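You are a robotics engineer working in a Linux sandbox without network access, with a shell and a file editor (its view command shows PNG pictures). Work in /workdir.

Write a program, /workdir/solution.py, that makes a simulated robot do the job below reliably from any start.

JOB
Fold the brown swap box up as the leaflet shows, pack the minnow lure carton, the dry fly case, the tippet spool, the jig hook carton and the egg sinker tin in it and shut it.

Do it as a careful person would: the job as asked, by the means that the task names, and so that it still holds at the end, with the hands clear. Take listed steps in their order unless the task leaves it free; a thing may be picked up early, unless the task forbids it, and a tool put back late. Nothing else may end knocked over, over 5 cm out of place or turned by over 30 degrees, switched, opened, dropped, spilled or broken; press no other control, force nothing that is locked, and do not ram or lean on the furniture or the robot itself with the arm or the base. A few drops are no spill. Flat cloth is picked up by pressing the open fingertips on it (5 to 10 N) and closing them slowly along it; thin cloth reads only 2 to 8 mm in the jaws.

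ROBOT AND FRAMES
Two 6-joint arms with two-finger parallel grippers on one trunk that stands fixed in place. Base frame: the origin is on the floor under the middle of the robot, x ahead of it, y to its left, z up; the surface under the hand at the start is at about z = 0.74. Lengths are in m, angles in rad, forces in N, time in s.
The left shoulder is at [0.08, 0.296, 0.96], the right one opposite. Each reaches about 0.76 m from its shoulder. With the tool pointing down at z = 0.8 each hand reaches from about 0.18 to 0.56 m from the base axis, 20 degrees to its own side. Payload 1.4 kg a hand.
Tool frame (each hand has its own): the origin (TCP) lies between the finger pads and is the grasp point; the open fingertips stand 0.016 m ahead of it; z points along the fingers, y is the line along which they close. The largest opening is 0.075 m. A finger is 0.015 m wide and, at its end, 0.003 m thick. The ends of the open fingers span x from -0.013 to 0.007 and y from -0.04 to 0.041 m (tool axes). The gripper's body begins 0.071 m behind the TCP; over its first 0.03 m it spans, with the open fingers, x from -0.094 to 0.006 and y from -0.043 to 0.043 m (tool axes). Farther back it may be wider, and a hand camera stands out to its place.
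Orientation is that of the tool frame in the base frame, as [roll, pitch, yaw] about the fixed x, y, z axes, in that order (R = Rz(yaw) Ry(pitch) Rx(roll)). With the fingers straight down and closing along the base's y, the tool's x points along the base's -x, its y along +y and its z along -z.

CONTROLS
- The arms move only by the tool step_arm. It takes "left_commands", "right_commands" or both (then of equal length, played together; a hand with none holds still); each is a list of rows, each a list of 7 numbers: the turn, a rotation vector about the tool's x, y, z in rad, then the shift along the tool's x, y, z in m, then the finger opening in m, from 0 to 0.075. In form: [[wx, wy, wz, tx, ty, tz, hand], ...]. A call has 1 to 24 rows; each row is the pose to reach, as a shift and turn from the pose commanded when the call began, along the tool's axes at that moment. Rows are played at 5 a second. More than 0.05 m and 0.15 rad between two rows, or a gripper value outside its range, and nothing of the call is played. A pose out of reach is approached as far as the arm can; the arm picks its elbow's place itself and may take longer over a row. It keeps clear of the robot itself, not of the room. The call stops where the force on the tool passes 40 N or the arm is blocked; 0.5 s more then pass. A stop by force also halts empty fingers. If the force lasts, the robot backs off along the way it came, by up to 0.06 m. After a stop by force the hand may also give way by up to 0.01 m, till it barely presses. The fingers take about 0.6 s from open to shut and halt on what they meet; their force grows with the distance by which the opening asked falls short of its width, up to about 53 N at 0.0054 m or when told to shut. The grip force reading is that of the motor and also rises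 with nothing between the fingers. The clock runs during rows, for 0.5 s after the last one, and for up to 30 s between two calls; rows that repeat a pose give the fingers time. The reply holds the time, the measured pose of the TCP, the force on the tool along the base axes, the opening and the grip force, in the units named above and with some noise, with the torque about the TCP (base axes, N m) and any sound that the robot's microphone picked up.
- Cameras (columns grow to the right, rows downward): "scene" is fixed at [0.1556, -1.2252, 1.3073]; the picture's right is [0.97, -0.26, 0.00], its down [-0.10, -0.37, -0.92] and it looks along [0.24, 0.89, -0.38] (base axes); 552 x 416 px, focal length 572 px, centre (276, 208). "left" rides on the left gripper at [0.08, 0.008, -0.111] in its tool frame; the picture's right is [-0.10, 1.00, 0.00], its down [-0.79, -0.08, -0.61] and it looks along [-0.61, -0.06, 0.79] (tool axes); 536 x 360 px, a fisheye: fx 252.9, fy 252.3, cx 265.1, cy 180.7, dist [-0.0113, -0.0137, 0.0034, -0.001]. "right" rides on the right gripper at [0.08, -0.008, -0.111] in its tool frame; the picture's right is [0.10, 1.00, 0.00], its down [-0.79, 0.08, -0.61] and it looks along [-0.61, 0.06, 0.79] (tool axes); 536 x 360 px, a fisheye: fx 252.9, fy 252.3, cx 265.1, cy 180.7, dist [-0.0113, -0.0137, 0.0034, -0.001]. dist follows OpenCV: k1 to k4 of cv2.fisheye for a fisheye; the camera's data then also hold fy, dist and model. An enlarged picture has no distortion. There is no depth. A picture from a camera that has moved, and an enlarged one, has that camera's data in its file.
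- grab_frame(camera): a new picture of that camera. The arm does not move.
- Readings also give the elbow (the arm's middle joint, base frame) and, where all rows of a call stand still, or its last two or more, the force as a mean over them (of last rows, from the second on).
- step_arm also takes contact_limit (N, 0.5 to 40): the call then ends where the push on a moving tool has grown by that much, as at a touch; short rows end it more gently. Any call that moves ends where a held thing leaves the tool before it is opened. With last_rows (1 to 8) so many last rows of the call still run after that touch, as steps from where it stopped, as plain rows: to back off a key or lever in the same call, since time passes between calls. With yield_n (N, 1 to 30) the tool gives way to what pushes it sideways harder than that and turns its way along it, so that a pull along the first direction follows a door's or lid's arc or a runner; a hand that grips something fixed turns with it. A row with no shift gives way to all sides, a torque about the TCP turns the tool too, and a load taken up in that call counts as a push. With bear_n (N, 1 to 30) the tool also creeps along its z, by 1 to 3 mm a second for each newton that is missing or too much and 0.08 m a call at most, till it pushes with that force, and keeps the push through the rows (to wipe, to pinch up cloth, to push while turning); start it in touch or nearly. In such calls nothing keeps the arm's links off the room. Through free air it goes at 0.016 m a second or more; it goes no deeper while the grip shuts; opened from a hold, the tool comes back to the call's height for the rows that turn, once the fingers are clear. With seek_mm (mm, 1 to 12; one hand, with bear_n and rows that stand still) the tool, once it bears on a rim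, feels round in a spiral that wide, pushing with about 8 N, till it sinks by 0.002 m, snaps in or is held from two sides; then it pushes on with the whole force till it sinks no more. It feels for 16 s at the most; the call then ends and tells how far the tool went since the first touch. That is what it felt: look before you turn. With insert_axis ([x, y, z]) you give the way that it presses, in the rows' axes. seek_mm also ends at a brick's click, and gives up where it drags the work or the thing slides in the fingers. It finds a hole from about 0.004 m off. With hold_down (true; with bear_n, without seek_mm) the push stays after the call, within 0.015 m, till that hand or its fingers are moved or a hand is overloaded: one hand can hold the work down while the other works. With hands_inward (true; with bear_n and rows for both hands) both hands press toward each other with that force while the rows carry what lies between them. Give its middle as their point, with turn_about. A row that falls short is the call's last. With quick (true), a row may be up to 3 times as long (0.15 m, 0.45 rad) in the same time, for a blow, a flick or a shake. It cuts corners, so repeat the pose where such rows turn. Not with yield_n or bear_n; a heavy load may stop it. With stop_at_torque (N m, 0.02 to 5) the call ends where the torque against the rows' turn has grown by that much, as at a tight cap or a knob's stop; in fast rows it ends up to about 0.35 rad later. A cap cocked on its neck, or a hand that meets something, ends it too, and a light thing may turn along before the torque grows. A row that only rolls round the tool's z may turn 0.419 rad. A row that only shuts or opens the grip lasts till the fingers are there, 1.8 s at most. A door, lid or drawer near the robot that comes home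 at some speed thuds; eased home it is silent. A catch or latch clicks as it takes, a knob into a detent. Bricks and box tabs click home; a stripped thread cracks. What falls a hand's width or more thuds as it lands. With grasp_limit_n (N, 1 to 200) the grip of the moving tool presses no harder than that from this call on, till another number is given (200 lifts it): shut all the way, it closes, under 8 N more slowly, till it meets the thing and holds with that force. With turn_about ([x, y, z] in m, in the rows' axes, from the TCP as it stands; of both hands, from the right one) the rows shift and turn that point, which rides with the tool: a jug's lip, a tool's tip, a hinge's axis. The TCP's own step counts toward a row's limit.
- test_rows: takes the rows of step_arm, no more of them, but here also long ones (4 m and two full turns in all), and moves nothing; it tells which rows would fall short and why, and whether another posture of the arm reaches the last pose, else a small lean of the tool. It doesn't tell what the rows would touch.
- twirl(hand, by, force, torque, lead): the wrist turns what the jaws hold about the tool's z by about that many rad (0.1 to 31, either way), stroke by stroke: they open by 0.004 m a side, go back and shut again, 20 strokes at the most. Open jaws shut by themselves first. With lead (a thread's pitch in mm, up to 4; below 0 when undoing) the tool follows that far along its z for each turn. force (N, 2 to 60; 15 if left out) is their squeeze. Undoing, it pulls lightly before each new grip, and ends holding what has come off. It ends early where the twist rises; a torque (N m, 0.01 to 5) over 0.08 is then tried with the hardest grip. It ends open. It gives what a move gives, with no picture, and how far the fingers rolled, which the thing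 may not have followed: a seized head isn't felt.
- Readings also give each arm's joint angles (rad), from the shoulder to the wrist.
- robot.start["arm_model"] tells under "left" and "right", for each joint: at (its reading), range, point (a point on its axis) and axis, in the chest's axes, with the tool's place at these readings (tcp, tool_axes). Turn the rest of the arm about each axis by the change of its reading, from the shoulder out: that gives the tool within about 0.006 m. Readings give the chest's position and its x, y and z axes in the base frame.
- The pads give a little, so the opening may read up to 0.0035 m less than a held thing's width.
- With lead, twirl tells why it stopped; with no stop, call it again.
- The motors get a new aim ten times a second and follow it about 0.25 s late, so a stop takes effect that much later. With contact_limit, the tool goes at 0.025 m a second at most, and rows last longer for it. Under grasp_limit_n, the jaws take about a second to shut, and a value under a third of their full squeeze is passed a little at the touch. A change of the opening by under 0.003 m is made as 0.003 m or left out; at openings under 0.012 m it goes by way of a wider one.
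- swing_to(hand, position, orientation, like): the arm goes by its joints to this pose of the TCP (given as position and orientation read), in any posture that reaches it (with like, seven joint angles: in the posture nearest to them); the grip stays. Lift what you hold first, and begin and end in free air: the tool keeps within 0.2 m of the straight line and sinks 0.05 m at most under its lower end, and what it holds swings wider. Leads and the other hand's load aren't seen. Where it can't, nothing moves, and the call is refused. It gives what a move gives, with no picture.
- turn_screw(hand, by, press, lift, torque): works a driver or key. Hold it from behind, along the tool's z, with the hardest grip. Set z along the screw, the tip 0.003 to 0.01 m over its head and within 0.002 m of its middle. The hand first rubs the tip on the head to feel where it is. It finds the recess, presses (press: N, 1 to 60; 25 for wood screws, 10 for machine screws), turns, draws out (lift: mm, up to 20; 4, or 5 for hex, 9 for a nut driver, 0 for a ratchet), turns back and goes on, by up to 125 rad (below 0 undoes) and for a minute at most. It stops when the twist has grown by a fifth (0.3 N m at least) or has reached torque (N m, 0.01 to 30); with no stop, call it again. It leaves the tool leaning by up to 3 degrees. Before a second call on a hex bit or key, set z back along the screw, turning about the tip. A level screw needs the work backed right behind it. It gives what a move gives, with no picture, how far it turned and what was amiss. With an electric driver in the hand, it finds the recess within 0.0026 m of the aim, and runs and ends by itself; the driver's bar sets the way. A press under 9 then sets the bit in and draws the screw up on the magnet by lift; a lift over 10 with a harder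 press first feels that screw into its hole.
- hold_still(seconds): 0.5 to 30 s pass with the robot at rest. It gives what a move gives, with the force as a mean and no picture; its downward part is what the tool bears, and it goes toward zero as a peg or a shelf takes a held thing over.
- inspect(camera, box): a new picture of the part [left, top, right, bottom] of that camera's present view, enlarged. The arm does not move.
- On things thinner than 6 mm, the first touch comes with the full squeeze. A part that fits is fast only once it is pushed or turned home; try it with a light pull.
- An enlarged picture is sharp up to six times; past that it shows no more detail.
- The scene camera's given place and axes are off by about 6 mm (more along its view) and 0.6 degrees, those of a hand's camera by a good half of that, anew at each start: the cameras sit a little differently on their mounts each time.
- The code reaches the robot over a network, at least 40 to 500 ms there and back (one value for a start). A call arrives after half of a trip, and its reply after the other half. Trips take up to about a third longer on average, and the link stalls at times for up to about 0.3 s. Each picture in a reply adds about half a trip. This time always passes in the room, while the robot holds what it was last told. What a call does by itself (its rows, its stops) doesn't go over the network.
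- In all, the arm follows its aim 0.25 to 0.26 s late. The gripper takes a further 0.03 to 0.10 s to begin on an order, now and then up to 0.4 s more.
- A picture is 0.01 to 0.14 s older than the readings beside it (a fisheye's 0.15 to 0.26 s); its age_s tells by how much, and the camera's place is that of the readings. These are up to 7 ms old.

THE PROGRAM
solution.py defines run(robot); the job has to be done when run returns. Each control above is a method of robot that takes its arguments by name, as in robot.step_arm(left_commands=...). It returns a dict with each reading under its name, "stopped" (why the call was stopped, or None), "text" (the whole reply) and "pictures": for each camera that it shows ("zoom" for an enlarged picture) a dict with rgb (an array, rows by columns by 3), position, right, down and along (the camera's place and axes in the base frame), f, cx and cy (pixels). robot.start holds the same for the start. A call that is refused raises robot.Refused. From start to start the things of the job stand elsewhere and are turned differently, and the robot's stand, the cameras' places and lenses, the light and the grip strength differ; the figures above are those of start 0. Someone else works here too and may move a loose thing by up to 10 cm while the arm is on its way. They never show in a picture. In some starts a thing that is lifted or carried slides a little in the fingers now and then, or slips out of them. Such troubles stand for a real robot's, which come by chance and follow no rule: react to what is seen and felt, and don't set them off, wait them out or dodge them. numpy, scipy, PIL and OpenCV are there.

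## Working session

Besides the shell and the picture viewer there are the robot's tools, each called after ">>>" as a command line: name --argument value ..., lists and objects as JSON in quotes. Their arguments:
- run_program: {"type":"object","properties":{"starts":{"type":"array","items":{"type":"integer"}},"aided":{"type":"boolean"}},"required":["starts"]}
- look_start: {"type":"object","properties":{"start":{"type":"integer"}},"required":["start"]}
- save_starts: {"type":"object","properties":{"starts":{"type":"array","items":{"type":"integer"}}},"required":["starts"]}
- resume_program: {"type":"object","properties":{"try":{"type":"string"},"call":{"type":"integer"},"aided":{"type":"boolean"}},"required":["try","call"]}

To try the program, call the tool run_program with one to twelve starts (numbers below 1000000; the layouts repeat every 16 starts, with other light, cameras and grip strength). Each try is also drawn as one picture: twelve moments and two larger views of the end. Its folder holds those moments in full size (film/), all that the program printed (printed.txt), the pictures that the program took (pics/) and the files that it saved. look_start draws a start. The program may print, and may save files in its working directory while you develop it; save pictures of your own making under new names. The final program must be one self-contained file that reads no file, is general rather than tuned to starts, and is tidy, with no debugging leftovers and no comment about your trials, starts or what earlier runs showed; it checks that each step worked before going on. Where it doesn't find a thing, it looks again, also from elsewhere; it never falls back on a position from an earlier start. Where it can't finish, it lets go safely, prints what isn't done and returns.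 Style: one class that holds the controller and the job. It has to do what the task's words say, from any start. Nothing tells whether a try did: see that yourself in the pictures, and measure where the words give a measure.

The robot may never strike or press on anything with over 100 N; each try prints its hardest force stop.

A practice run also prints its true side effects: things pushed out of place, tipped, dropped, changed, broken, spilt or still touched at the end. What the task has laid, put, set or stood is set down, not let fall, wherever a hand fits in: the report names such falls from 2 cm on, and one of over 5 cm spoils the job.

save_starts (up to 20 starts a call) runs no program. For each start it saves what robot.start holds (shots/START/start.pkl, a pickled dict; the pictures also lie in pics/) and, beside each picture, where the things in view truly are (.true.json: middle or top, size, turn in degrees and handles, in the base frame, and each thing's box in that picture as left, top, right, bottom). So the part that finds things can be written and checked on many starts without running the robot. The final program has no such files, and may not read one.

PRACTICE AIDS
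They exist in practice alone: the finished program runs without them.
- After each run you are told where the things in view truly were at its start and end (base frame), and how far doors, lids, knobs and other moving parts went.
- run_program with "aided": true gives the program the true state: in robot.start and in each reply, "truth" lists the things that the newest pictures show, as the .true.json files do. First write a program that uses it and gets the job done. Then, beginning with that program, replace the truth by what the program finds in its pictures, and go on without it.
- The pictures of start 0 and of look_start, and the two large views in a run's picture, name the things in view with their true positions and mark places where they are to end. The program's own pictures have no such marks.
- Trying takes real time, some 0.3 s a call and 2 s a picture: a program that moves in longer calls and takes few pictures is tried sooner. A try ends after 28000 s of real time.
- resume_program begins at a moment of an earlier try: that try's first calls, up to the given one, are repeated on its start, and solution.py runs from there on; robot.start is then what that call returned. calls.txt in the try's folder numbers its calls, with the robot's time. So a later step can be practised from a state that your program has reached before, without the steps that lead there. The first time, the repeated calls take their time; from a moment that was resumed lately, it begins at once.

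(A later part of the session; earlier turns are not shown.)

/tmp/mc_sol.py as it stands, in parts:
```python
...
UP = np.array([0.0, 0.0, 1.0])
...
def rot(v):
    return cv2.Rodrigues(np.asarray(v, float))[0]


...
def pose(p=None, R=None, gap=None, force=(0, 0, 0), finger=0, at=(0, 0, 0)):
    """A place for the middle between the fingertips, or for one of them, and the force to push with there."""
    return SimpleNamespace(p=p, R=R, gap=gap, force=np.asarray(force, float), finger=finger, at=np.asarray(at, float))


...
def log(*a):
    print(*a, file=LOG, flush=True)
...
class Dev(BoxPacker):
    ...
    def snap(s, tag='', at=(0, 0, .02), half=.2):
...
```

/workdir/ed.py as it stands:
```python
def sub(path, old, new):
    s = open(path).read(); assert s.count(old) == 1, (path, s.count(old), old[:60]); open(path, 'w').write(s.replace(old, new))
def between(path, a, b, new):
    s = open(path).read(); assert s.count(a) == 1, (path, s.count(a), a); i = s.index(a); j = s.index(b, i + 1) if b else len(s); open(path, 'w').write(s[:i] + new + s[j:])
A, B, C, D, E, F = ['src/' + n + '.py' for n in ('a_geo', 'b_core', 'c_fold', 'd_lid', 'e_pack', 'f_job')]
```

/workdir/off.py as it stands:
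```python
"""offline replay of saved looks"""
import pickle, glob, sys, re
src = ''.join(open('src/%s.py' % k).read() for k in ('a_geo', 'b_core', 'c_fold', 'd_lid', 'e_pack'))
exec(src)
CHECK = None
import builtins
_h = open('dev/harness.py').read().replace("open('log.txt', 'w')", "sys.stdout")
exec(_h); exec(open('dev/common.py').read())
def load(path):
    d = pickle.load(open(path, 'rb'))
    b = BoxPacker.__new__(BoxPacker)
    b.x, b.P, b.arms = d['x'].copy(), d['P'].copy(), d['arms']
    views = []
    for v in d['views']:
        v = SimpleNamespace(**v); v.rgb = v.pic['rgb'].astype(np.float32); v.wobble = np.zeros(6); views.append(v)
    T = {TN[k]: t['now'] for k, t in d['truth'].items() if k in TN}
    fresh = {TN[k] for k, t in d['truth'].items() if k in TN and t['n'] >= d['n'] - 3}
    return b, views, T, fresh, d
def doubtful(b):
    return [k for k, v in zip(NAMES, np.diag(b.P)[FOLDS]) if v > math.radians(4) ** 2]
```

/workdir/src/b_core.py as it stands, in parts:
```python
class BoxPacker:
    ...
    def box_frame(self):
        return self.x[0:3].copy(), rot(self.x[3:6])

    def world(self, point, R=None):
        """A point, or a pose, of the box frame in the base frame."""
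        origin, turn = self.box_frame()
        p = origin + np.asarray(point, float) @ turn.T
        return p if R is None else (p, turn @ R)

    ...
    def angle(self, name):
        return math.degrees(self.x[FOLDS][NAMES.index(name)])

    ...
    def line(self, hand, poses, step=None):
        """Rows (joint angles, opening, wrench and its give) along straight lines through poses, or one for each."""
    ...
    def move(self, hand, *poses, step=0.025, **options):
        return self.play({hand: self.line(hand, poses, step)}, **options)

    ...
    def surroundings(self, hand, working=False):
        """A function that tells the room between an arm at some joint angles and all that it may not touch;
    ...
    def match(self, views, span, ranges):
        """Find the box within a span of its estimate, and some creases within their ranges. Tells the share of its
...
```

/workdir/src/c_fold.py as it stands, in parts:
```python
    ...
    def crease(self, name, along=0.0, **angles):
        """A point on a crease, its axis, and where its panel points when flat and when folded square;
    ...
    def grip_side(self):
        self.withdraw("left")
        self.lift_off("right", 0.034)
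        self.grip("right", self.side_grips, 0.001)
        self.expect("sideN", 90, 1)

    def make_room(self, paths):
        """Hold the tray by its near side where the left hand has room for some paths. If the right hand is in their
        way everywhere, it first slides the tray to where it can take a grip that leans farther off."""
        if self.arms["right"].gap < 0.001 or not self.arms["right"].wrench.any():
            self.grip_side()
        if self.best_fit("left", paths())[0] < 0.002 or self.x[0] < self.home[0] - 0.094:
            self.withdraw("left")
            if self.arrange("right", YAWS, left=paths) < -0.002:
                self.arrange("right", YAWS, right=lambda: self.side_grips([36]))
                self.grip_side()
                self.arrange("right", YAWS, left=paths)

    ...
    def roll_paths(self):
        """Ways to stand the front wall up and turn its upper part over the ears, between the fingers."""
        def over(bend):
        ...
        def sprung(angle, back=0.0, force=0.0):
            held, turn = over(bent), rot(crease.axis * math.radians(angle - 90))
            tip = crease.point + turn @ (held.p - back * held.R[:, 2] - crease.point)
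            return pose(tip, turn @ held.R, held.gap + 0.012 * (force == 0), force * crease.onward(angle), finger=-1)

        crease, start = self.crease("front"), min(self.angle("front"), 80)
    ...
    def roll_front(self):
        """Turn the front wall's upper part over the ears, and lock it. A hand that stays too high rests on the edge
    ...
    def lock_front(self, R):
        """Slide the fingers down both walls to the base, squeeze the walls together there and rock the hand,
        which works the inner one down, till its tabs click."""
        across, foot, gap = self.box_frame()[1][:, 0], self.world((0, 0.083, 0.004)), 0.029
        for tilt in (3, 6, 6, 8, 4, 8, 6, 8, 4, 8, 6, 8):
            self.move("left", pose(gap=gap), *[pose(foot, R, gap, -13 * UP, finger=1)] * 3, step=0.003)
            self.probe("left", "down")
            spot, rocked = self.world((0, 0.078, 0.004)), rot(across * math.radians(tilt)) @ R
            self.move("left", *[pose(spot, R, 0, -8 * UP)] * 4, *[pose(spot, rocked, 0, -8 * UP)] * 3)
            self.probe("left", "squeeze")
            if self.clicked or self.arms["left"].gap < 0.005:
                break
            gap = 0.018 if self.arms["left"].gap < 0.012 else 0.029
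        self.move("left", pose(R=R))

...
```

```bash
cd /workdir && python3 - <<'E'
import glob,re,collections
D=collections.defaultdict(list)
for f in sorted(glob.glob('runs/0[5-7]*/log.txt')):
    run,st=re.match(r'runs/(\d+)_start(\d+)',f).groups()
    if run<'057': continue
    t=open(f,errors='ignore').read()
    n=len(re.findall(r'# \d+ squeeze left',t))
    if n: D[int(st)%16].append('%s:%d'%(run,n))
for k in sorted(D): print(k,' '.join(D[k]))
E
```

```text
0 058:2 062:2
1 057:2 062:2 063:2 064:3 068:3 072:2 072:2 077:2 078:3 079:2
2 057:3 062:2 063:2 064:2 068:4 072:2 077:3 078:3
3 058:2 062:2 068:2 077:5 078:3 079:2
4 058:3 062:4 072:3 077:4 078:3
5 057:2 062:3 063:3 068:3 077:3 078:2 078:3 078:3 078:4 079:2 079:2
6 058:2 062:2 063:2 063:3 064:4 079:2
7 057:3 058:2 063:4 064:2 068:3 072:2
8 057:3 058:3 062:2 064:2 068:2 079:2
9 057:3 057:2 058:2 062:3 063:2 063:2 064:2 067:2 068:2 072:3 077:2 078:2
10 057:2 058:2 062:2 064:2 068:2 078:3
11 058:2 063:2 071:2 072:2 072:2 077:3
12 058:2 063:2 064:2 068:2 079:4
13 058:3 062:2 064:3 068:2 072:2
14 057:13 058:3 062:18 063:2 064:2 067:2 067:3 067:2 067:3 068:2 068:2 071:2 071:2 071:3 072:2 072:3 072:4 077:2 077:2 077:2 077:3 079:24
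15 057:2 063:2 064:2 064:2
```

```bash
cd /workdir && python3 - <<'E'
from PIL import Image
r='runs/079_start500014/'
ims=[Image.open(r+f'o_{n}_{c}.jpg') for n in ('0515','0571') for c in ('scene','left')]
W=900
ims=[i.resize((W,int(i.height*W/i.width))) for i in ims]
H=max(i.height for i in ims)
o=Image.new('RGB',(2*W,2*H))
for k,i in enumerate(ims): o.paste(i,((k%2)*W,(k//2)*H))
o.save('v/a.jpg')
E
```

```text
(no output)
```

View /workdir/v/a.jpg

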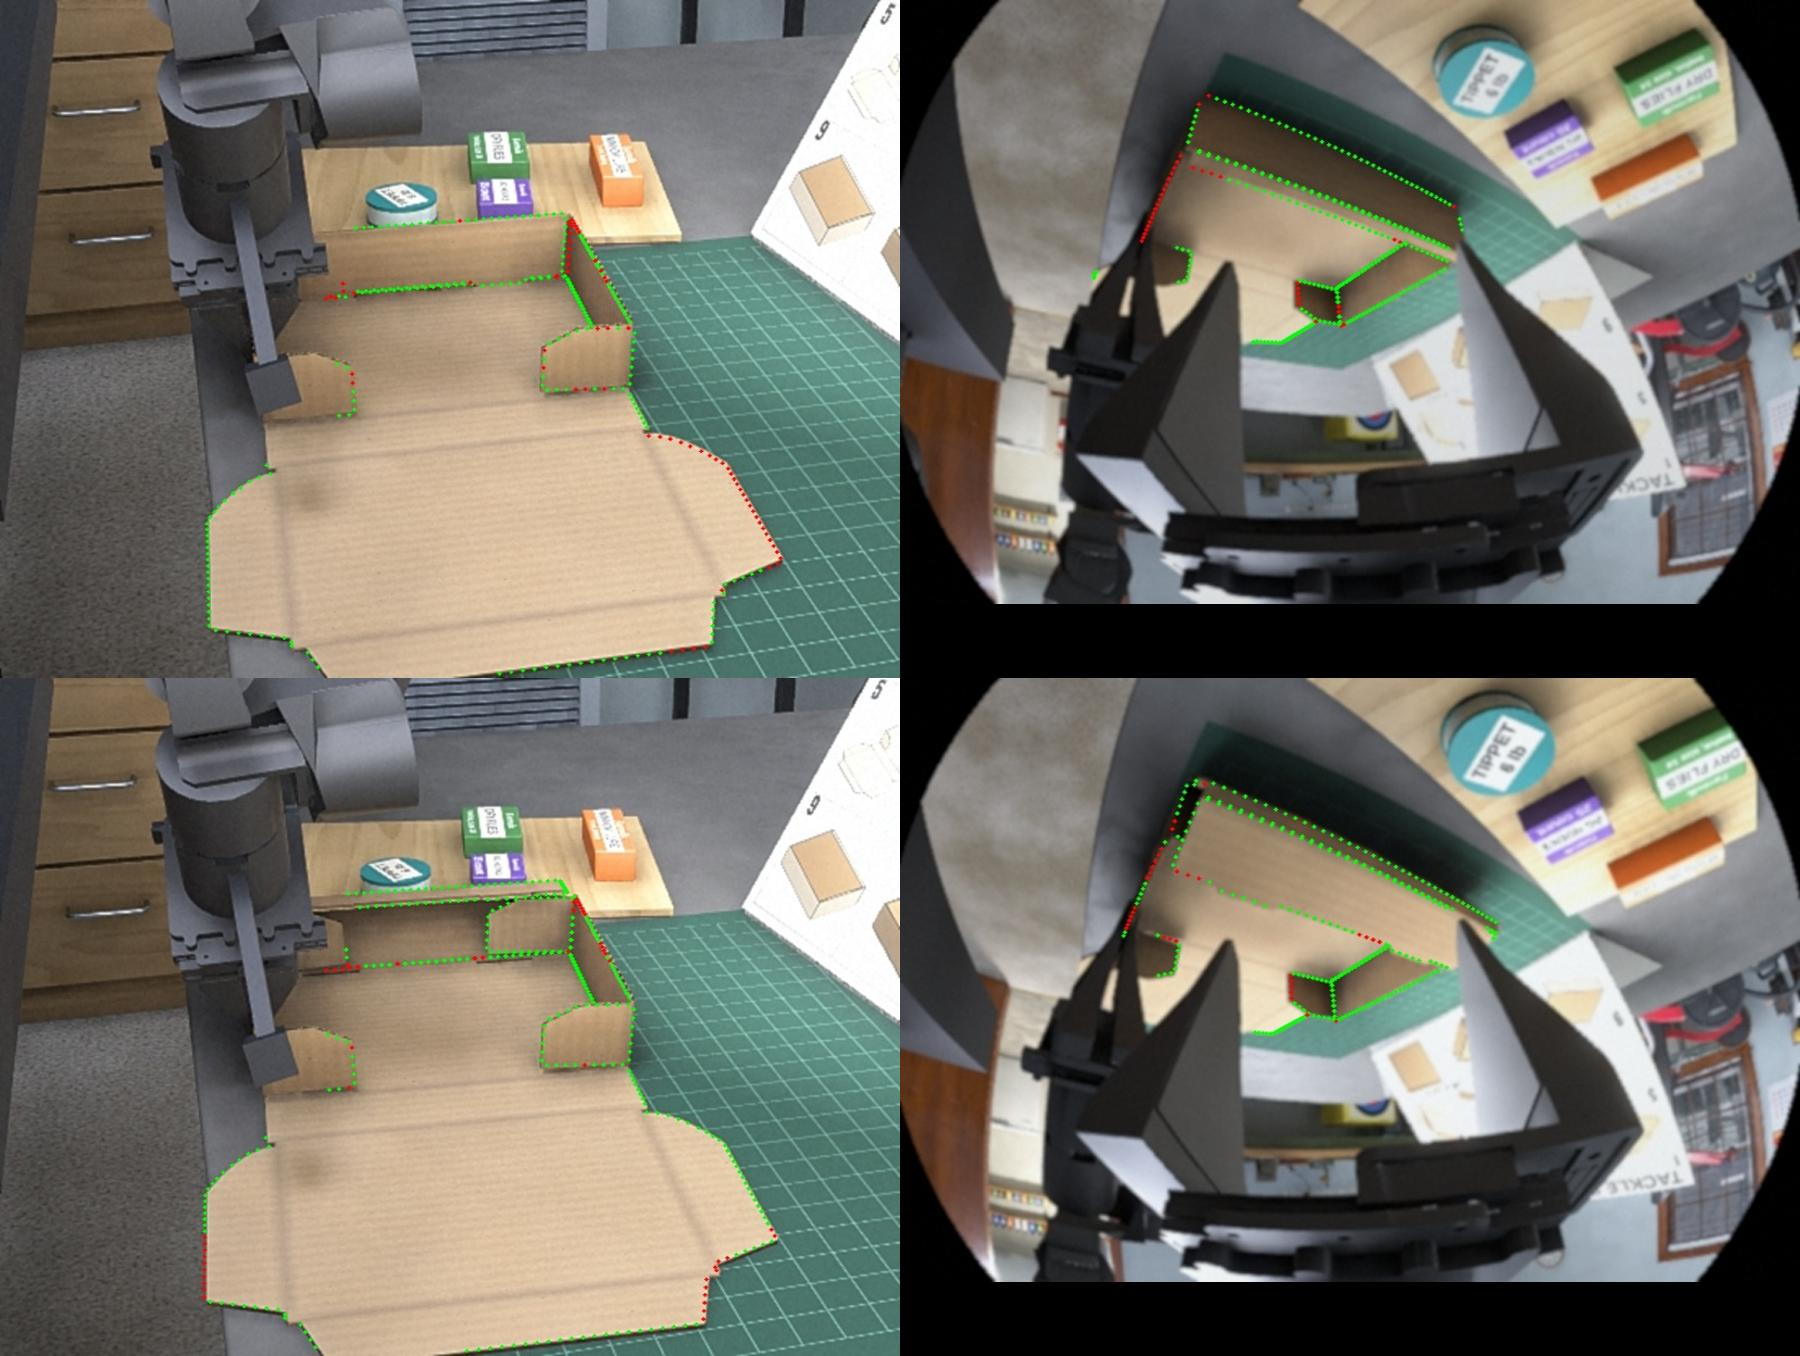

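```bash
cd /workdir && for r in 057_start30 062_start62 058_start14 ; do echo == $r; sed -n '/===== fold_front/,/MARK fold_front/p' runs/$r/log.txt | grep -v '^  >' | cut -c1-260 | awk 'NR<16 || /squeeze|look|TEXT|truth/' | head -48; done; ls runs | grep -E '^0(58|63|64)'| tr '\n' ' '
```

```text
== 057_start30
===== fold_front
  look 0416 0.90 291/337 294/310  d 2 1 0 at 402 -293 0 
  look 0425 0.89 240/273 276/305  d 4 0 -0 at 406 -293 -0 
# 428 under left t 793.1 tip [  1.2 154.4  20. ] miss [ 1.2  5.7 -1.2] [0.5 0.  0.5] F [-6.8  7.2  2.5] gap 0.0 grip 37.8
# 430 upright left t 800.3 tip [ 2.4 82.1 51.5] miss [ 2.3  3.1 -0. ] [ 0.2 -0.4  0. ] F [-5.9  9.   1.8] gap 0.0 grip 38.0
  look 0434 0.86 lead 53  d 0 1 -1 at 407 -292 -1 front 45/44
  remark arrange -0.005 [  0.371  -0.207 -10.   ]
  remark fit left -0.001
  look 0442 0.83 317/383 230/274  d 2 -1 1 at 373 -207 -9 
  remark fit left -0.001
# 458 STOP stopped in row 1 (left hand): the held thing left the tool; the commanded pose is now the 
  remark sync left True
  remark sync right True
# 462 STOP stopped in row 3 (left hand): the held thing left the tool; the commanded pose is now the 
  remark sync left True
# 467 squeeze left t 868.4 tip [ 0.4 74.4  4.1] miss [-0.3 -3.5  0.2] [-1.3  0.8 -0.5] F [-2.1  4.7  7.4] gap 0.0086 grip 41.8
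    squeeze front 90 inner 108 fearF 90 sideF 88 bearN 86 fearN 90 sideN 88 top 73 ([0.363, -0.212, 0.741], 169.0, 0)
# 471 squeeze left t 873.8 tip [ 0.7 74.9  4.6] miss [ 0.1 -3.1  0.7] [-2.   1.7  0.3] F [-2.2  8.5  9.4] gap 0.0091 grip 55.1
    squeeze front 91 inner 104 fearF 90 sideF 88 bearN 86 fearN 90 sideN 88 top 77 ([0.364, -0.212, 0.741], 169.0, 0)
# 474 squeeze left t 878.9 tip [-0.3 75.   4.2] miss [-0.8 -2.8  0.2] [-1.8  2.1  0.1] F [-3.6  9.8 10.5] gap 0.0091 grip 55.4
    squeeze front 91 inner 103 fearF 90 sideF 89 bearN 86 fearN 90 sideN 88 top 78 ([0.364, -0.212, 0.741], 169.0, 0)
# 477 squeeze left t 884.0 tip [-0.4 74.   4.3] miss [ 2.1 -8.5  5.8] [-3.5  1.7  0.1] F [2.9 1.  8.4] gap 0.0098 grip 54.8
    squeeze front 91 inner 102 fearF 90 sideF 89 bearN 86 fearN 90 sideN 88 top 78 ([0.364, -0.213, 0.742], 169.0, 0)
# 480 squeeze left t 888.9 tip [-0.5 74.7  3.7] miss [-1.1 -3.1 -0.3] [-1.3  0.9 -0.3] F [-3.4  7.7  9. ] gap 0.0089 grip 55.0
    squeeze front 91 inner 102 fearF 90 sideF 89 bearN 86 fearN 90 sideN 88 top 79 ([0.364, -0.212, 0.741], 169.0, 0)
# 483 squeeze left t 894.0 tip [-0.7 73.8  4.2] miss [ 1.7 -8.7  5.6] [-3.7  1.7  0.1] F [-1.4  8.5  8.6] gap 0.0096 grip 54.5
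    squeeze front 91 inner 102 fearF 90 sideF 89 bearN 86 fearN 90 sideN 88 top 78 ([0.364, -0.213, 0.742], 169.0, 0)
# 486 squeeze left t 899.1 tip [-1.1 73.8  4. ] miss [-1.8 -3.8  0.1] [-1.7  1.9 -0.2] F [-2.6  7.8  8.3] gap 0.0091 grip 55.0
    squeeze front 91 inner 102 fearF 90 sideF 89 bearN 86 fearN 90 sideN 88 top 79 ([0.364, -0.213, 0.741], 169.0, 0)
# 489 squeeze left t 904.3 tip [-0.8 74.   4.2] miss [ 1.7 -8.4  5.6] [-3.5  1.6  0.2] F [-0.6  7.4  8.8] gap 0.0098 grip 55.0
    squeeze front 91 inner 102 fearF 90 sideF 89 bearN 86 fearN 90 sideN 88 top 78 ([0.365, -0.213, 0.742], 169.0, 0)
# 492 squeeze left t 909.2 tip [-2.1 73.8  3.9] miss [-2.8 -3.7 -0. ] [-1.5  1.6 -0.5] F [-1.8  6.7  9.8] gap 0.0086 grip 54.9
    squeeze front 91 inner 102 fearF 90 sideF 89 bearN 86 fearN 90 sideN 88 top 78 ([0.364, -0.213, 0.741], 169.0, 0)
# 495 squeeze left t 914.3 tip [-1.8 72.9  4.2] miss [ 0.5 -9.4  5.6] [-3.6  2.1 -0.1] F [0.8 5.8 8.1] gap 0.0096 grip 54.9
    squeeze front 91 inner 102 fearF 90 sideF 89 bearN 86 fearN 90 sideN 88 top 78 ([0.365, -0.214, 0.742], 169.0, 0)
# 498 squeeze left t 919.4 tip [-1.6 73.2  4.8] miss [-2.3 -4.4  0.9] [-2.   1.9 -0.2] F [-3.8  8.7  8.7] gap 0.0091 grip 54.9
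    squeeze front 91 inner 102 fearF 90 sideF 89 bearN 86 fearN 90 sideN 88 top 79 ([0.365, -0.214, 0.741], 169.0, 0)
# 501 squeeze left t 924.5 tip [-1.7 73.2  4.7] miss [ 0.7 -9.1  6.1] [-3.5  2.1  0. ] F [2.4 2.2 9.1] gap 0.0098 grip 54.6
    squeeze front 91 inner 102 fearF 90 sideF 89 bearN 86 fearN 90 sideN 88 top 78 ([0.365, -0.214, 0.742], 169.0, 0)
  look 0509 0.74 lead 3  d 2 -7 -1 at 375 -214 -11 front 90/90 top 52/77 inner 127/102
  look 0513 0.82 lead 0  d -0 2 0 at 375 -213 -10 front 89/90 top 52/77 inner 111/102
  look 0519 0.88 302/347 296/334  d -5 -2 -0 at 380 -202 -10 top 52/78 inner 111/101
# 537 TEXT ['heard: click, click']
# 537 squeeze left t 1008.6 tip [-7.  77.2  4.1] miss [-7.1  0.5  0.2] [-0.3  2.1 -0.8] F [-5.6  9.1 10.3] gap 0.0086 grip 55.1
    squeeze front 91 inner 101 fearF 90 sideF 89 bearN 86 fearN 90 sideN 89 top 80 ([0.376, -0.205, 0.741], 168.0, 0)
  look 0551 0.83 393/461 359/446  d 7 -1 -1 at 387 -203 -11 
== 062_start62
===== fold_front
  look 0392 0.86 325/359 228/281  d 7 0 0 at 410 -298 0 
  look 0402 0.88 297/316 250/306  d 1 -1 -1 at 411 -298 -0 
# 405 under left t 701.8 tip [  1.6 154.7  19.5] miss [ 1.6  6.  -1.7] [0.8 0.3 0.5] F [-9.8  8.9  1.6] gap 0.0 grip 42.4
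# 407 upright left t 708.8 tip [ 5.1 82.2 52.7] miss [5.1 3.  1.2] [-0.2 -0.8  0.5] F [-5.3  8.8  1.8] gap 0.0 grip 41.5
  look 0411 0.92 lead 46  d 3 3 -1 at 413 -295 -1 front 44/44
  remark arrange -0.004 [  0.372  -0.211 -10.   ]
  remark fit left -0.002
  look 0419 0.85 280/314 205/254  d 3 -2 1 at 375 -213 -9 
  remark fit left -0.002
# 435 STOP stopped in row 1 (left hand): the held thing left the tool; the commanded pose is now the 
# 436 STOP stopped (left hand): the held thing left the tool; the commanded pose is now the measured 
# 436 TEXT ['stopped (left hand): the held thing left the tool; the commanded pose is now the measured one']
  remark sync left False
  remark sync right True
# 444 squeeze left t 772.2 tip [-2.1 74.5  4.1] miss [-2.7 -3.1  0. ] [-1.2  0.8 -0.7] F [-3.6  7.4  9.3] gap 0.0086 grip 55.8
# 446 squeeze left t 776.8 tip [-2.4 74.7  3.7] miss [-3.  -2.8 -0.4] [-1.7  2.5  0.4] F [ 1.2  2.1 10.3] gap 0.0091 grip 55.1
# 448 squeeze left t 781.3 tip [-2.5 74.7  4.5] miss [-3.1 -2.9  0.4] [-1.8  2.   0.2] F [-0.9  3.8  8.5] gap 0.0091 grip 55.1
# 450 squeeze left t 785.9 tip [-3.  75.   4.4] miss [  2.2 -11.1   6.1] [-4.1  1.6  0.5] F [2.1 2.7 8.3] gap 0.0093 grip 55.2
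# 452 squeeze left t 790.2 tip [-2.6 74.9  3.7] miss [-3.2 -2.6 -0.3] [-1.4  1.6 -0.3] F [-4.7  7.   9.1] gap 0.0087 grip 55.1
# 454 squeeze left t 794.9 tip [-2.1 74.1  4.8] miss [  2.9 -12.1   6.6] [-3.9  1.7  0.4] F [ 4.4 -0.6  9.7] gap 0.0095 grip 54.6
# 456 squeeze left t 799.4 tip [-2.2 74.5  3.4] miss [-2.9 -3.1 -0.7] [-1.9  1.9  0.1] F [-1.6  5.4  9.9] gap 0.0089 grip 55.1
# 458 squeeze left t 804.0 tip [-2.1 73.7  5.1] miss [  2.8 -12.5   6.9] [-4.1  1.7  0.3] F [ 4.2 -2.  10.2] gap 0.0093 grip 55.0
# 460 squeeze left t 808.3 tip [-2.1 74.8  3.2] miss [-2.7 -2.8 -0.9] [-1.4  1.3 -0.4] F [-4.   7.3 10.8] gap 0.0087 grip 54.9
# 462 squeeze left t 812.9 tip [-2.9 74.7  3.7] miss [  2.3 -11.5   5.5] [-3.8  1.5  0.4] F [1.5 2.9 7.6] gap 0.0095 grip 55.4
# 464 squeeze left t 817.4 tip [-2.4 74.4  3.7] miss [-3.1 -3.1 -0.4] [-2.1  2.3  0.2] F [-3.5  8.3  9.2] gap 0.0089 grip 54.7
# 466 squeeze left t 822.1 tip [-3.1 74.1  3.8] miss [  2.  -12.    5.5] [-4.2  1.3  0.4] F [ 3.4 -1.3  8.8] gap 0.0093 grip 54.9
  look 0473 0.70 lead 2  d 2 -5 -1 at 377 -218 -10 front 89/90 top 52/75 inner 120/104
  look 0477 0.77 lead 6  d -1 1 0 at 376 -216 -10 front 89/90 top 52/75 inner 120/104
  look 0483 0.85 261/300 264/317  d -3 -1 -1 at 382 -205 -11 top 52/75 inner 120/104
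# 501 squeeze left t 902.7 tip [-6.6 76.2  3.8] miss [-6.8 -0.6 -0.3] [-0.6  2.  -1.3] F [-4.4  6.8 10.3] gap 0.0086 grip 54.8
# 503 squeeze left t 907.3 tip [-7.3 76.2  3.9] miss [-7.5 -0.4 -0.2] [-1.1  3.  -0.2] F [-2.4  6.  11.7] gap 0.0093 grip 55.4
# 505 squeeze left t 912.0 tip [-6.6 76.3  4.4] miss [-6.9 -0.4  0.4] [-1.3  2.8 -0.1] F [-3.6  9.4  9.7] gap 0.0091 grip 55.6
# 507 squeeze left t 916.6 tip [-7.2 76.4  4. ] miss [-3.5 -6.   5. ] [-2.9  3.  -0. ] F [2.9 0.7 9.2] gap 0.0099 grip 55.0
# 509 squeeze left t 920.9 tip [-7.5 76.5  2.5] miss [-7.7 -0.1 -1.5] [-0.8  2.3 -0.7] F [-4.9  9.5 11.2] gap 0.0087 grip 55.2
# 511 TEXT ['heard: click, click']
# 511 squeeze left t 925.5 tip [-4.2 76.1  4.1] miss [-0.6 -6.8  5.1] [-2.7  2.4 -0.3] F [ 3.8  0.5 10.5] gap 0.0101 grip 55.1
  look 0523 0.81 352/429 350/439  d 6 -3 -2 at 387 -209 -12 
== 058_start14
058_start24 058_start32 058_start35 058_start36 058_start38 058_start41 058_start42 058_start43 058_start44 058_start45 058_start46 058_start55 063_start54 063_start57 063_start59 063_start60 063_start63 063_start65 063_start66 063_start69 063_start70 063_start71 063_start73 063_start78 064_start60 064_start63 064_start73 064_start74 064_start77 064_start79 064_start81 064_start82 064_start86 064_start87 064_start88 064_start94 sed: can't read runs/058_start14/log.txt: No such file or directory
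```

```bash
cd /workdir && cat dev/common.py | head -150; ls runs/079_start500014 | grep -v -E '^(m_|o_)'; ls exp; sed -n '520,527p' runs/079_start500014/calls.txt | cut -c1-150
```

```text
TN = {'front wall': 'front', 'wall top': 'top', 'inner wall': 'inner', 'back wall': 'back', 'lid': 'lid', 'lid flap': 'flap'}
for _a, _k in (('right', 'N'), ('left', 'F')):
    TN.update({_a + ' side': 'side' + _k, _a + ' front ear': 'fear' + _k, _a + ' back ear': 'bear' + _k, _a + ' lid wing': 'wing' + _k})
def _probe(s, hand, tag):
    s.show(hand, tag)
    if tag in SNAPS: s.snap(tag, s.local(s.tool(hand)[0]), .15)
Dev.probe = _probe
def _trace(s, h, force):
    a = s.arms[h]
    log('  >', s.robot.n, (s.local(s.finger(h, -1)) * 1e3).round(), 'miss', (s.miss(h) * 1e3).round(), 'ff', force.round(1), 'gap', a.gap, s.robot.last[h + '_grip_force'])
Dev.trace = _trace
Dev.remark = lambda s, *a: None if a[0] == 'fit' and a[2] > 0 else log('  remark', *a)
STEPS = ['find', 'fold_sides', 'fold_ears', 'fold_front', 'fold_back', 'fold_wings', 'pack', 'shut']
def steps(b, last='shut', skip=()):
    for k in STEPS[getattr(b, 'done', 0):STEPS.index(last) + 1]:
        log('=====', k)
        if k not in skip and b.persist(getattr(b, k)): return log('GAVE UP')
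        b.done = STEPS.index(k) + 1; b.mark(k)

LASTV = [None]
def _shoot(s, hand):
    LASTV[0] = BoxPacker.shoot(s, hand); return LASTV[0]
Dev.shoot = _shoot
def _spotted(s, view, name, score, place, thing):
    view = view or LASTV[0]
    if not hasattr(view, 'saved'):
        view.saved = True
        pickle.dump(dict(views=[{k: v for k, v in view.__dict__.items() if k not in ('rgb', 'edges')}], x=s.x, P=s.P, truth=s.robot.truth, n=s.robot.n, arms=s.arms, home=s.home), open('g_%04d.pkl' % s.robot.n, 'wb'))
    t = s.robot.truth.get(name)
    err = '' if place is None or not t else '%s %.0f' % (((place[:2] - t['centre'][:2]) * 1e3).round(), 0 if GOODS[name].round else (place[2] - t['yaw']) % 180 - 90)
    log('  spot', s.robot.n, view.camera[0], name[:6] + ('' if thing.labelled else ' UPSET %.3f' % thing.height), '%.2f' % score, err, '' if place is None or not s.calibrated else (s.local(vec(*place[:2], 0))[:2] * 1e3).round())
Dev.spotted = _spotted
calls.txt
ck_find.pkl
ck_fold_ears.pkl
ck_fold_sides.pkl
film
film.png
g_0105.pkl
g_0108.pkl
g_0111.pkl
g_0112.pkl
g_0115.pkl
log.txt
pics
printed.txt
recs.pkl
solution.py
e10.py
e11.py
e11b.py
e12.py
e13.py
e14.py
e15.py
e16.py
e17.py
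e18.py
e19.py
e20.py
e21.py
e22.py
e23.py
e24.py
e25.py
e26.py
e27.py
e28.py
e4.py
e5.py
e6.py
e7.py
e8.py
e9.py
f1.py
f2.py
f3.py
f4.py
520 969.3 s step_arm
521 969.4 s inspect
522 970.2 s step_arm
523 970.2 s grab_frame
524 974.4 s step_arm
525 975.4 s step_arm
526 976.2 s step_arm
527 977.0 s step_arm
```

```bash
cd /workdir && cat dev/harness.py; cat mk.py
```

```text
import pickle, base64, zlib, time, traceback
np.set_printoptions(suppress=True, linewidth=200)
RECS = []; T0 = time.time()
LOG = open('log.txt', 'w')
def log(*a):
    print(*a, file=LOG, flush=True)
class Counter:
    def __init__(s, r, n):
        s.r = r; s.n = n; s.start = r.start; s.Refused = r.Refused; s.truth = {}; s.t = 0; s.pics = 0; s.last = r.start
        s.eat(r.start)
    def eat(s, r):
        for t in r.get('truth') or []:
            s.truth[t['name'].replace('brown swap box ', '')] = dict(t, n=s.n)
    def __getattr__(s, k):
        f = getattr(s.r, k)
        def g(**a):
            s.n += 1
            r = f(**a); s.eat(r); s.t = r.get('time_s', s.t)
            if 'left_position' in r: s.last = r
            txt = r['text']
            if r.get('stopped'): log('#', s.n, 'STOP', r['stopped'][:90])
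            odd = [l for l in txt.split('\n') if not l.startswith(('time_s', 'left_', 'right_', 'chest', 'left joints', 'right joints', 'truth', 'stops so far', 'stopped in')) and l.strip()]
            odd = [l for l in odd if 'joints allow' not in l and len(l) > (0 if k not in ('inspect', 'grab_frame') else 90)]
            if odd: log('#', s.n, 'TEXT', [l[:260] for l in odd])
            return r
        return g
class Dev(BoxPacker):
    def __init__(s, robot):
        s.raw = robot
        if CHECK:
            d = pickle.loads(zlib.decompress(base64.b85decode(CHECK)))
            s.robot = Counter(robot, d.pop('n')); s.robot.truth = d.pop('truth'); s.__dict__.update(d)
            for a in s.arms.values(): rest_pose(a)
            s.__dict__.setdefault('home', vec(.4, -.09, TABLE)); s.__dict__.setdefault('clicked', False); s.__dict__.setdefault('last_ranges', {}); s.__dict__.setdefault('laid', {}); s.__dict__.setdefault('shapes', dict(GOODS))
        else:
            BoxPacker.__init__(s, Counter(robot, 0))
    def note(s, reply):
        for h, a in s.arms.items():
            RECS.append((h, a.q_sent.copy(), a.q.copy(), a.force.copy(), vec(*reply[h + '_wrist_torque']), s.robot.n, a.gap, a.wrench.copy()))
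    def rec(s, h):
        a = s.arms[h]; RECS.append((h, a.q_sent.copy(), a.q.copy(), a.force.copy(), vec(*s.robot.last[h + '_wrist_torque'])))
        pickle.dump(RECS, open('recs.pkl', 'wb'))
    def mark(s, name):
        s.send({'right': [(s.arms['right'].q_sent, s.arms['right'].grip)]})
        d = {k: v for k, v in s.__dict__.items() if k not in ('robot', 'raw')}
        d['n'] = s.robot.n; d['truth'] = s.robot.truth
        pickle.dump(d, open('ck_%s.pkl' % name, 'wb')); log('MARK', name, s.robot.n, s.robot.t, 'real %.0f cpu %.0f' % (time.time() - T0, time.process_time()))
    def show(s, h, tag='', finger=0):
        p = s.finger(h, finger); a = s.arms[h]
        log('#', s.robot.n, tag, h, 't', s.robot.t, 'tip', (s.local(p) * 1e3).round(1), 'miss', (s.miss(h) * 1e3).round(1), np.degrees(unrot(s.tool(h)[1] @ s.aimed(h)[1].T)).round(1), 'F', a.force, 'gap', a.gap, 'grip', s.robot.last[h + '_grip_force'])
    def angles(s, tag=''):
        T = s.robot.truth; n = max(t['n'] for t in T.values()) if T else 0
        b = T.get('brown swap box')
        log('   ', tag, ' '.join('%s %.0f' % (TN.get(k, k), t['now']) for k, t in sorted(T.items()) if 'now' in t and t['n'] == n and abs(t['now']) > .6), b and (b['centre'], b['yaw'], b['tilt']))
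    def snap(s, tag='', at=(0, 0, .02), half=.2):
        if not hasattr(s, 'scenepic'):
            s.scenepic = {k: v for k, v in s.robot.grab_frame(camera='scene')['pictures']['scene'].items() if k != 'rgb'}
        pic = s.scenepic
        Q = (s.world(at) - pic['position']) @ np.c_[pic['right'], pic['down'], pic['along']]
        u, v = project(pic, Q); w = half * pic['f'] / Q[2]
        r = s.robot.inspect(camera='scene', box=[int(max(0, u - w)), int(max(0, v - w * .75)), int(min(552, u + w)), int(min(416, v + w * .75))])
        cv2.imwrite('s_%04d_%s.jpg' % (s.robot.n, tag), r['pictures']['zoom']['rgb'][:, :, ::-1])
        s.angles(tag)
    def match(s, views, span, ranges):
        tag = '%04d' % s.robot.n; x0 = s.x.copy()
        pickle.dump(dict(views=[{k: v for k, v in view.__dict__.items() if k not in ('rgb', 'edges')} for view in views], x=s.x, P=s.P, truth=s.robot.truth, n=s.robot.n, arms=s.arms, span=span, ranges=ranges, home=s.home), open('m_%s_%d.pkl' % (tag, span * 1000), 'wb'))
        s.counts = []; r = BoxPacker.match(s, views, span, ranges)
        for view in views: cv2.imwrite('o_%s_%s.jpg' % (tag, view.camera), overlay(s, view))
        T = {TN[k]: t['now'] for k, t in s.robot.truth.items() if k in TN and t['n'] >= s.robot.n - 2}
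        d = s.x - x0
        log('  look', tag, '%.2f' % r[0], 'lead %.0f' % r[1] if ranges else ' '.join('%d/%d' % tuple(c) for c in s.counts[-len(views):]), 'span %d' % (span * 1000) if span > .02 else '', 'd %.0f %.0f %.0f' % (d[0] * 1e3, d[1] * 1e3, np.degrees(d[5])), 'at %.0f %.0f %.0f' % (s.x[0] * 1e3, s.x[1] * 1e3, np.degrees(s.x[5])),
            ' '.join('%s %.0f/%s' % (k, s.angle(k), '%.0f' % T[k] if k in T else '?') for k in NAMES[1:] if abs(s.angle(k) - T.get(k, s.angle(k))) > 7 or k in ranges))
        return r
    def fit_box(s, view, least=.5, place=None, panels=None, coarse=True):
        c = BoxPacker.fit_box(s, view, least, place, panels, coarse); s.__dict__.setdefault('counts', []).append(c)
        if least > .6: log('  fit', s.robot.n, view.camera, c)
        return c
    def view(s, camera, pic):
        v = BoxPacker.view(s, camera, pic); v.x0 = s.x.copy(); return v
def overlay(b, view, k=1.5):
    im = cv2.resize(view.pic['rgb'][:, :, ::-1], None, fx=k, fy=k, interpolation=cv2.INTER_CUBIC)
    e = b.edge_profiles(view, 2.5)
    for uv, sc, sp in zip(e.uv, e.score, e.spread):
        j = sc.argmax(); ok = sc[j] > 5 and abs(e.d[j]) < sp + .25
        cv2.circle(im, tuple(np.round(((uv + .5) * k - .5) * 4).astype(int)), 5, (0, 255, 0) if ok else (0, 0, 255), -1, cv2.LINE_AA, 2)
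    return im
def run(robot):
    b = Dev(robot)
    try:
        main(b)
    except Exception:
        log(traceback.format_exc()); print(traceback.format_exc()[-600:])
    pickle.dump(RECS, open('recs.pkl', 'wb'))
import sys,base64,zlib,glob,pickle
# mk.py exp.py [ckfile]
src=''.join(open(f).read() for f in sorted(glob.glob('src/*.py')))
ck=''
if len(sys.argv)>2:
    raw=open(sys.argv[2],'rb').read(); ck=base64.b85encode(zlib.compress(raw)).decode(); print('resume at call',pickle.loads(raw)['n'])
open('solution.py','w').write(src+'\nCHECK = %r\n'%ck+open('dev/harness.py').read()+open('dev/common.py').read()+open(sys.argv[1]).read())
```

```bash
cd /workdir && cat > /tmp/e.py <<'E'
from ed import *
sub(C, '''            held, turn = over(bent), rot(crease.axis * math.radians(angle - 90))
            tip = crease.point + turn @ (held.p - back * held.R[:, 2] - crease.point)
            return pose(tip, turn @ held.R, held.gap + 0.012 * (force == 0), force * crease.onward(angle), finger=-1)
''', '''            held, turn = over(bent), crease.axis * math.radians(angle - 90)
            R = rot(0.4 * turn) @ held.R
            tip = crease.point + rot(turn) @ (held.p - crease.point) - back * R[:, 2]
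            return pose(tip, R, held.gap + 0.012 * (force == 0), force * crease.onward(angle), finger=-1)
''')
E
PYTHONPATH=. python3 /tmp/e.py; cat > t71.py <<'E'
exec(open('off.py').read())
for n in ('0571','0631'):
    b,views,T,fresh,d=load('runs/079_start500014/m_%s_16.pkl'%n)
    ck=pickle.load(open('runs/079_start500014/ck_fold_ears.pkl','rb'))
    for k,v in ck.items():
        if k not in('x','P','arms'): b.__dict__[k]=v
    b.match(views,d['span'],d['ranges'])
    if n=='0571': right=b.arms['right']
    b.arms['right']=right
    print([round(b.angle(k)) for k in ('front','top','inner')])
    room=b.surroundings('left',True)
    for poses in b.roll_paths():
        try: rows=b.line('left',poses)
        except RuntimeError as e: print(e); continue
        print('reach',np.round([1e3*(r.reach/4-.012) for r in rows]).astype(int)); print(' room',np.round([1e3*(room(r.q,r.grip,r.give)-.009) for r in rows]).astype(int))
b,views,T,fresh,d=load('runs/079_start500014/m_0523_16.pkl')
b.match(views,d['span'],d['ranges'])
ck.update(x=b.x,P=b.P,arms=b.arms,n=523,nudged=True)
pickle.dump(ck,open('v/ck523.pkl','wb'))
E
python3 t71.py
```

```text
[52, 52, 66]
the left hand does not reach [ 0.405 -0.145  0.759]
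the left hand does not reach [ 0.406 -0.134  0.742]
the left hand does not reach [ 0.406 -0.134  0.742]
reach [226 263 257 262 266 245 249 249 249 249 249 249 249 249 249 249 240 229 217 205 180  90   5]
 room [43 23 27 34 38 40 40 40 40 40 40 40 40 40 40 40 39 40 41 42 43 28  7]
reach [205 256 244 256 261 265 268 268 268 268 268 268 268 268 268 268 262 251 240 229 206 129  67]
 room [29 20 24 31 36 37 34 34 34 34 34 34 34 34 34 34 34 33 32 36 40 23  2]
reach [178 222 202 242 254 260 263 263 263 263 263 263 263 263 263 263 265 269 268 260 241 176 131]
 room [11  6 10 17 28 33 21 21 21 21 21 21 21 21 21 21 21 20 19 24 28 13 -3]
[51, 54, 64]
the left hand does not reach [ 0.404 -0.142  0.759]
the left hand does not reach [ 0.404 -0.132  0.742]
the left hand does not reach [ 0.404 -0.132  0.742]
reach [222 266 259 265 269 248 252 252 252 252 252 252 252 252 252 252 244 233 222 210 186 100  24]
 room [44 23 28 35 40 41 41 41 41 41 41 41 41 41 41 41 40 40 41 42 44 31 10]
reach [201 254 240 258 263 267 271 271 271 271 271 271 271 271 271 271 266 255 245 234 212 137  80]
 room [30 21 25 32 37 38 34 34 34 34 34 34 34 34 34 34 34 33 32 36 40 26  5]
reach [174 217 198 238 257 262 266 266 266 266 266 266 266 266 266 266 268 271 270 265 246 183 140]
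 room [12  7 11 15 27 33 21 21 21 21 21 21 21 21 21 21 21 20 19 23 28 16  1]
```

```bash
cd /workdir && cat > /tmp/e.py <<'E'
from ed import *
sub(C, '''        which works the inner one down, till its tabs click."""
        across, foot, gap = self.box_frame()[1][:, 0], self.world((0, 0.083, 0.004)), 0.029
        for tilt in (3, 6, 6, 8, 4, 8, 6, 8, 4, 8, 6, 8):
''', '''        which works the inner one down, till its tabs click. If they are slow to, the other hand lets the near side
        loose, whose ear may be propping the wall up."""
        across, foot, gap = self.box_frame()[1][:, 0], self.world((0, 0.083, 0.004)), 0.029
        for stroke, tilt in enumerate((3, 6, 6, 8, 4, 8, 6, 8, 4, 8, 6, 8)):
            if stroke == 4:
                self.move("right", pose(gap=0.016, force=-18 * UP))
''')
sub(C, '''        if self.arms["right"].gap < 0.001 or not self.arms["right"].wrench.any():
            self.grip_side()''', '''        if not (0.001 < self.arms["right"].gap < 0.012 and self.arms["right"].wrench.any()):
            self.grip_side()''')
E
PYTHONPATH=. python3 /tmp/e.py; cat > exp/f5.py <<'E'
SNAPS = ('squeeze',)
def main(b):
    b.snap('begin')
    b.roll_front()
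    b.snap('end')
    log('clicked', b.clicked)
E
python3 mk.py exp/f5.py v/ck523.pkl
```

```text
resume at call 523
```

>>> resume_program --try "079_start500014" --call 523 --aided true

```text
start 500014: the program ran to its end; ended at 1068 s after 71 calls; force stops 1, the hardest at 40 N; side effects: swap box is still touched; picture: runs/080_start500014/film.png
truly, at the start (base frame, m): brown swap box middle [0.45, -0.29, 0.741], turned -180.0 degrees; minnow lure carton middle [0.566, 0.007, 0.76], turned -100.0 degrees; brown swap box inside top [0.45, -0.292, 0.743], turned -180.0 degrees; dry fly case middle [0.488, 0.06, 0.757], turned -100.0 degrees; tippet spool middle [0.401, -0.023, 0.757], turned 109.0 degrees; jig hook carton middle [0.473, -0.031, 0.757], turned -100.0 degrees; egg sinker tin middle [0.313, 0.052, 0.755], turned 3.0 degrees; brown swap box right front ear middle [0.327, -0.185, 0.741], turned to -0.0 degrees (shut 90.0, open 0.0); brown swap box right side middle [0.327, -0.29, 0.741], turned to 0.0 degrees (shut 90.0, open 0.0); brown swap box front wall middle [0.45, -0.187, 0.741], turned to -0.0 degrees (shut 90.0, open 0.0); brown swap box wall top middle [0.45, -0.162, 0.741], turned to -0.0 degrees (shut 90.0, open 0.0); brown swap box inner wall middle [0.45, -0.138, 0.741], turned to 0.0 degrees (shut 90.0, open 0.0); swap goods board middle [0.462, 0.024, 0.744], turned -100.0 degrees; brown swap box right back ear middle [0.327, -0.393, 0.741], turned to 0.0 degrees (shut 90.0, open 0.0); brown swap box back wall middle [0.45, -0.394, 0.741], turned to -0.0 degrees (shut 90.0, open 0.0); brown swap box left front ear middle [0.573, -0.185, 0.741], turned to -0.0 degrees (shut 90.0, open 0.0)
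truly, at the end (base frame, m): brown swap box middle [0.394, -0.216, 0.741], turned 177.0 degrees; minnow lure carton middle [0.566, 0.007, 0.76], turned -100.0 degrees; brown swap box inside top [0.394, -0.218, 0.743], turned 177.0 degrees; dry fly case middle [0.488, 0.06, 0.757], turned -100.0 degrees; tippet spool middle [0.401, -0.023, 0.757], turned 109.0 degrees; jig hook carton middle [0.473, -0.031, 0.757], turned -100.0 degrees; egg sinker tin middle [0.313, 0.052, 0.755], turned 3.0 degrees; brown swap box right side middle [0.292, -0.21, 0.763], turned to 88.4 degrees (shut 90.0, open 0.0); brown swap box right back ear middle [0.312, -0.29, 0.764], turned to 87.1 degrees (shut 90.0, open 0.0); brown swap box wall top middle [0.399, -0.138, 0.785], turned to 75.1 degrees (shut 90.0, open 0.0); brown swap box front wall middle [0.399, -0.134, 0.763], turned to 89.6 degrees (shut 90.0, open 0.0); brown swap box inner wall middle [0.399, -0.141, 0.765], turned to 103.6 degrees (shut 90.0, open 0.0); brown swap box back wall middle [0.388, -0.319, 0.742], turned to 0.1 degrees (shut 90.0, open 0.0); brown swap box right lid wing middle [0.269, -0.413, 0.742], turned to 0.9 degrees (shut 90.0, open 0.0); brown swap box left front ear middle [0.474, -0.142, 0.764], turned to 89.5 degrees (shut 90.0, open 0.0); swap goods board middle [0.462, 0.024, 0.744], turned -100.0 degrees
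truly, parts that move: brown swap box right front ear turns from 90 (shut) to 0 (open) degrees: -0 at the start, -13.4 to 160.2 on the way, 89.6 at the end; brown swap box right side turns from 90 (shut) to 0 (open) degrees: 0 at the start, 0 to 140.7 on the way, 88.4 at the end; brown swap box front wall turns from 90 (shut) to 0 (open) degrees: -0 at the start, -0.7 to 91.4 on the way, 89.6 at the end; brown swap box wall top turns from 90 (shut) to 0 (open) degrees: -0 at the start, -0 to 87.7 on the way, 75.1 at the end; brown swap box inner wall turns from 90 (shut) to 0 (open) degrees: 0 at the start, 0 to 107.6 on the way, 103.6 at the end; brown swap box right back ear turns from 90 (shut) to 0 (open) degrees: 0 at the start, -13.3 to 146.3 on the way, 87.1 at the end; brown swap box back wall turns from 90 (shut) to 0 (open) degrees: -0 at the start, -0 to 1.5 on the way, 0.1 at the end; brown swap box left front ear turns from 90 (shut) to 0 (open) degrees: -0 at the start, -27.9 to 148.9 on the way, 89.5 at the end
```

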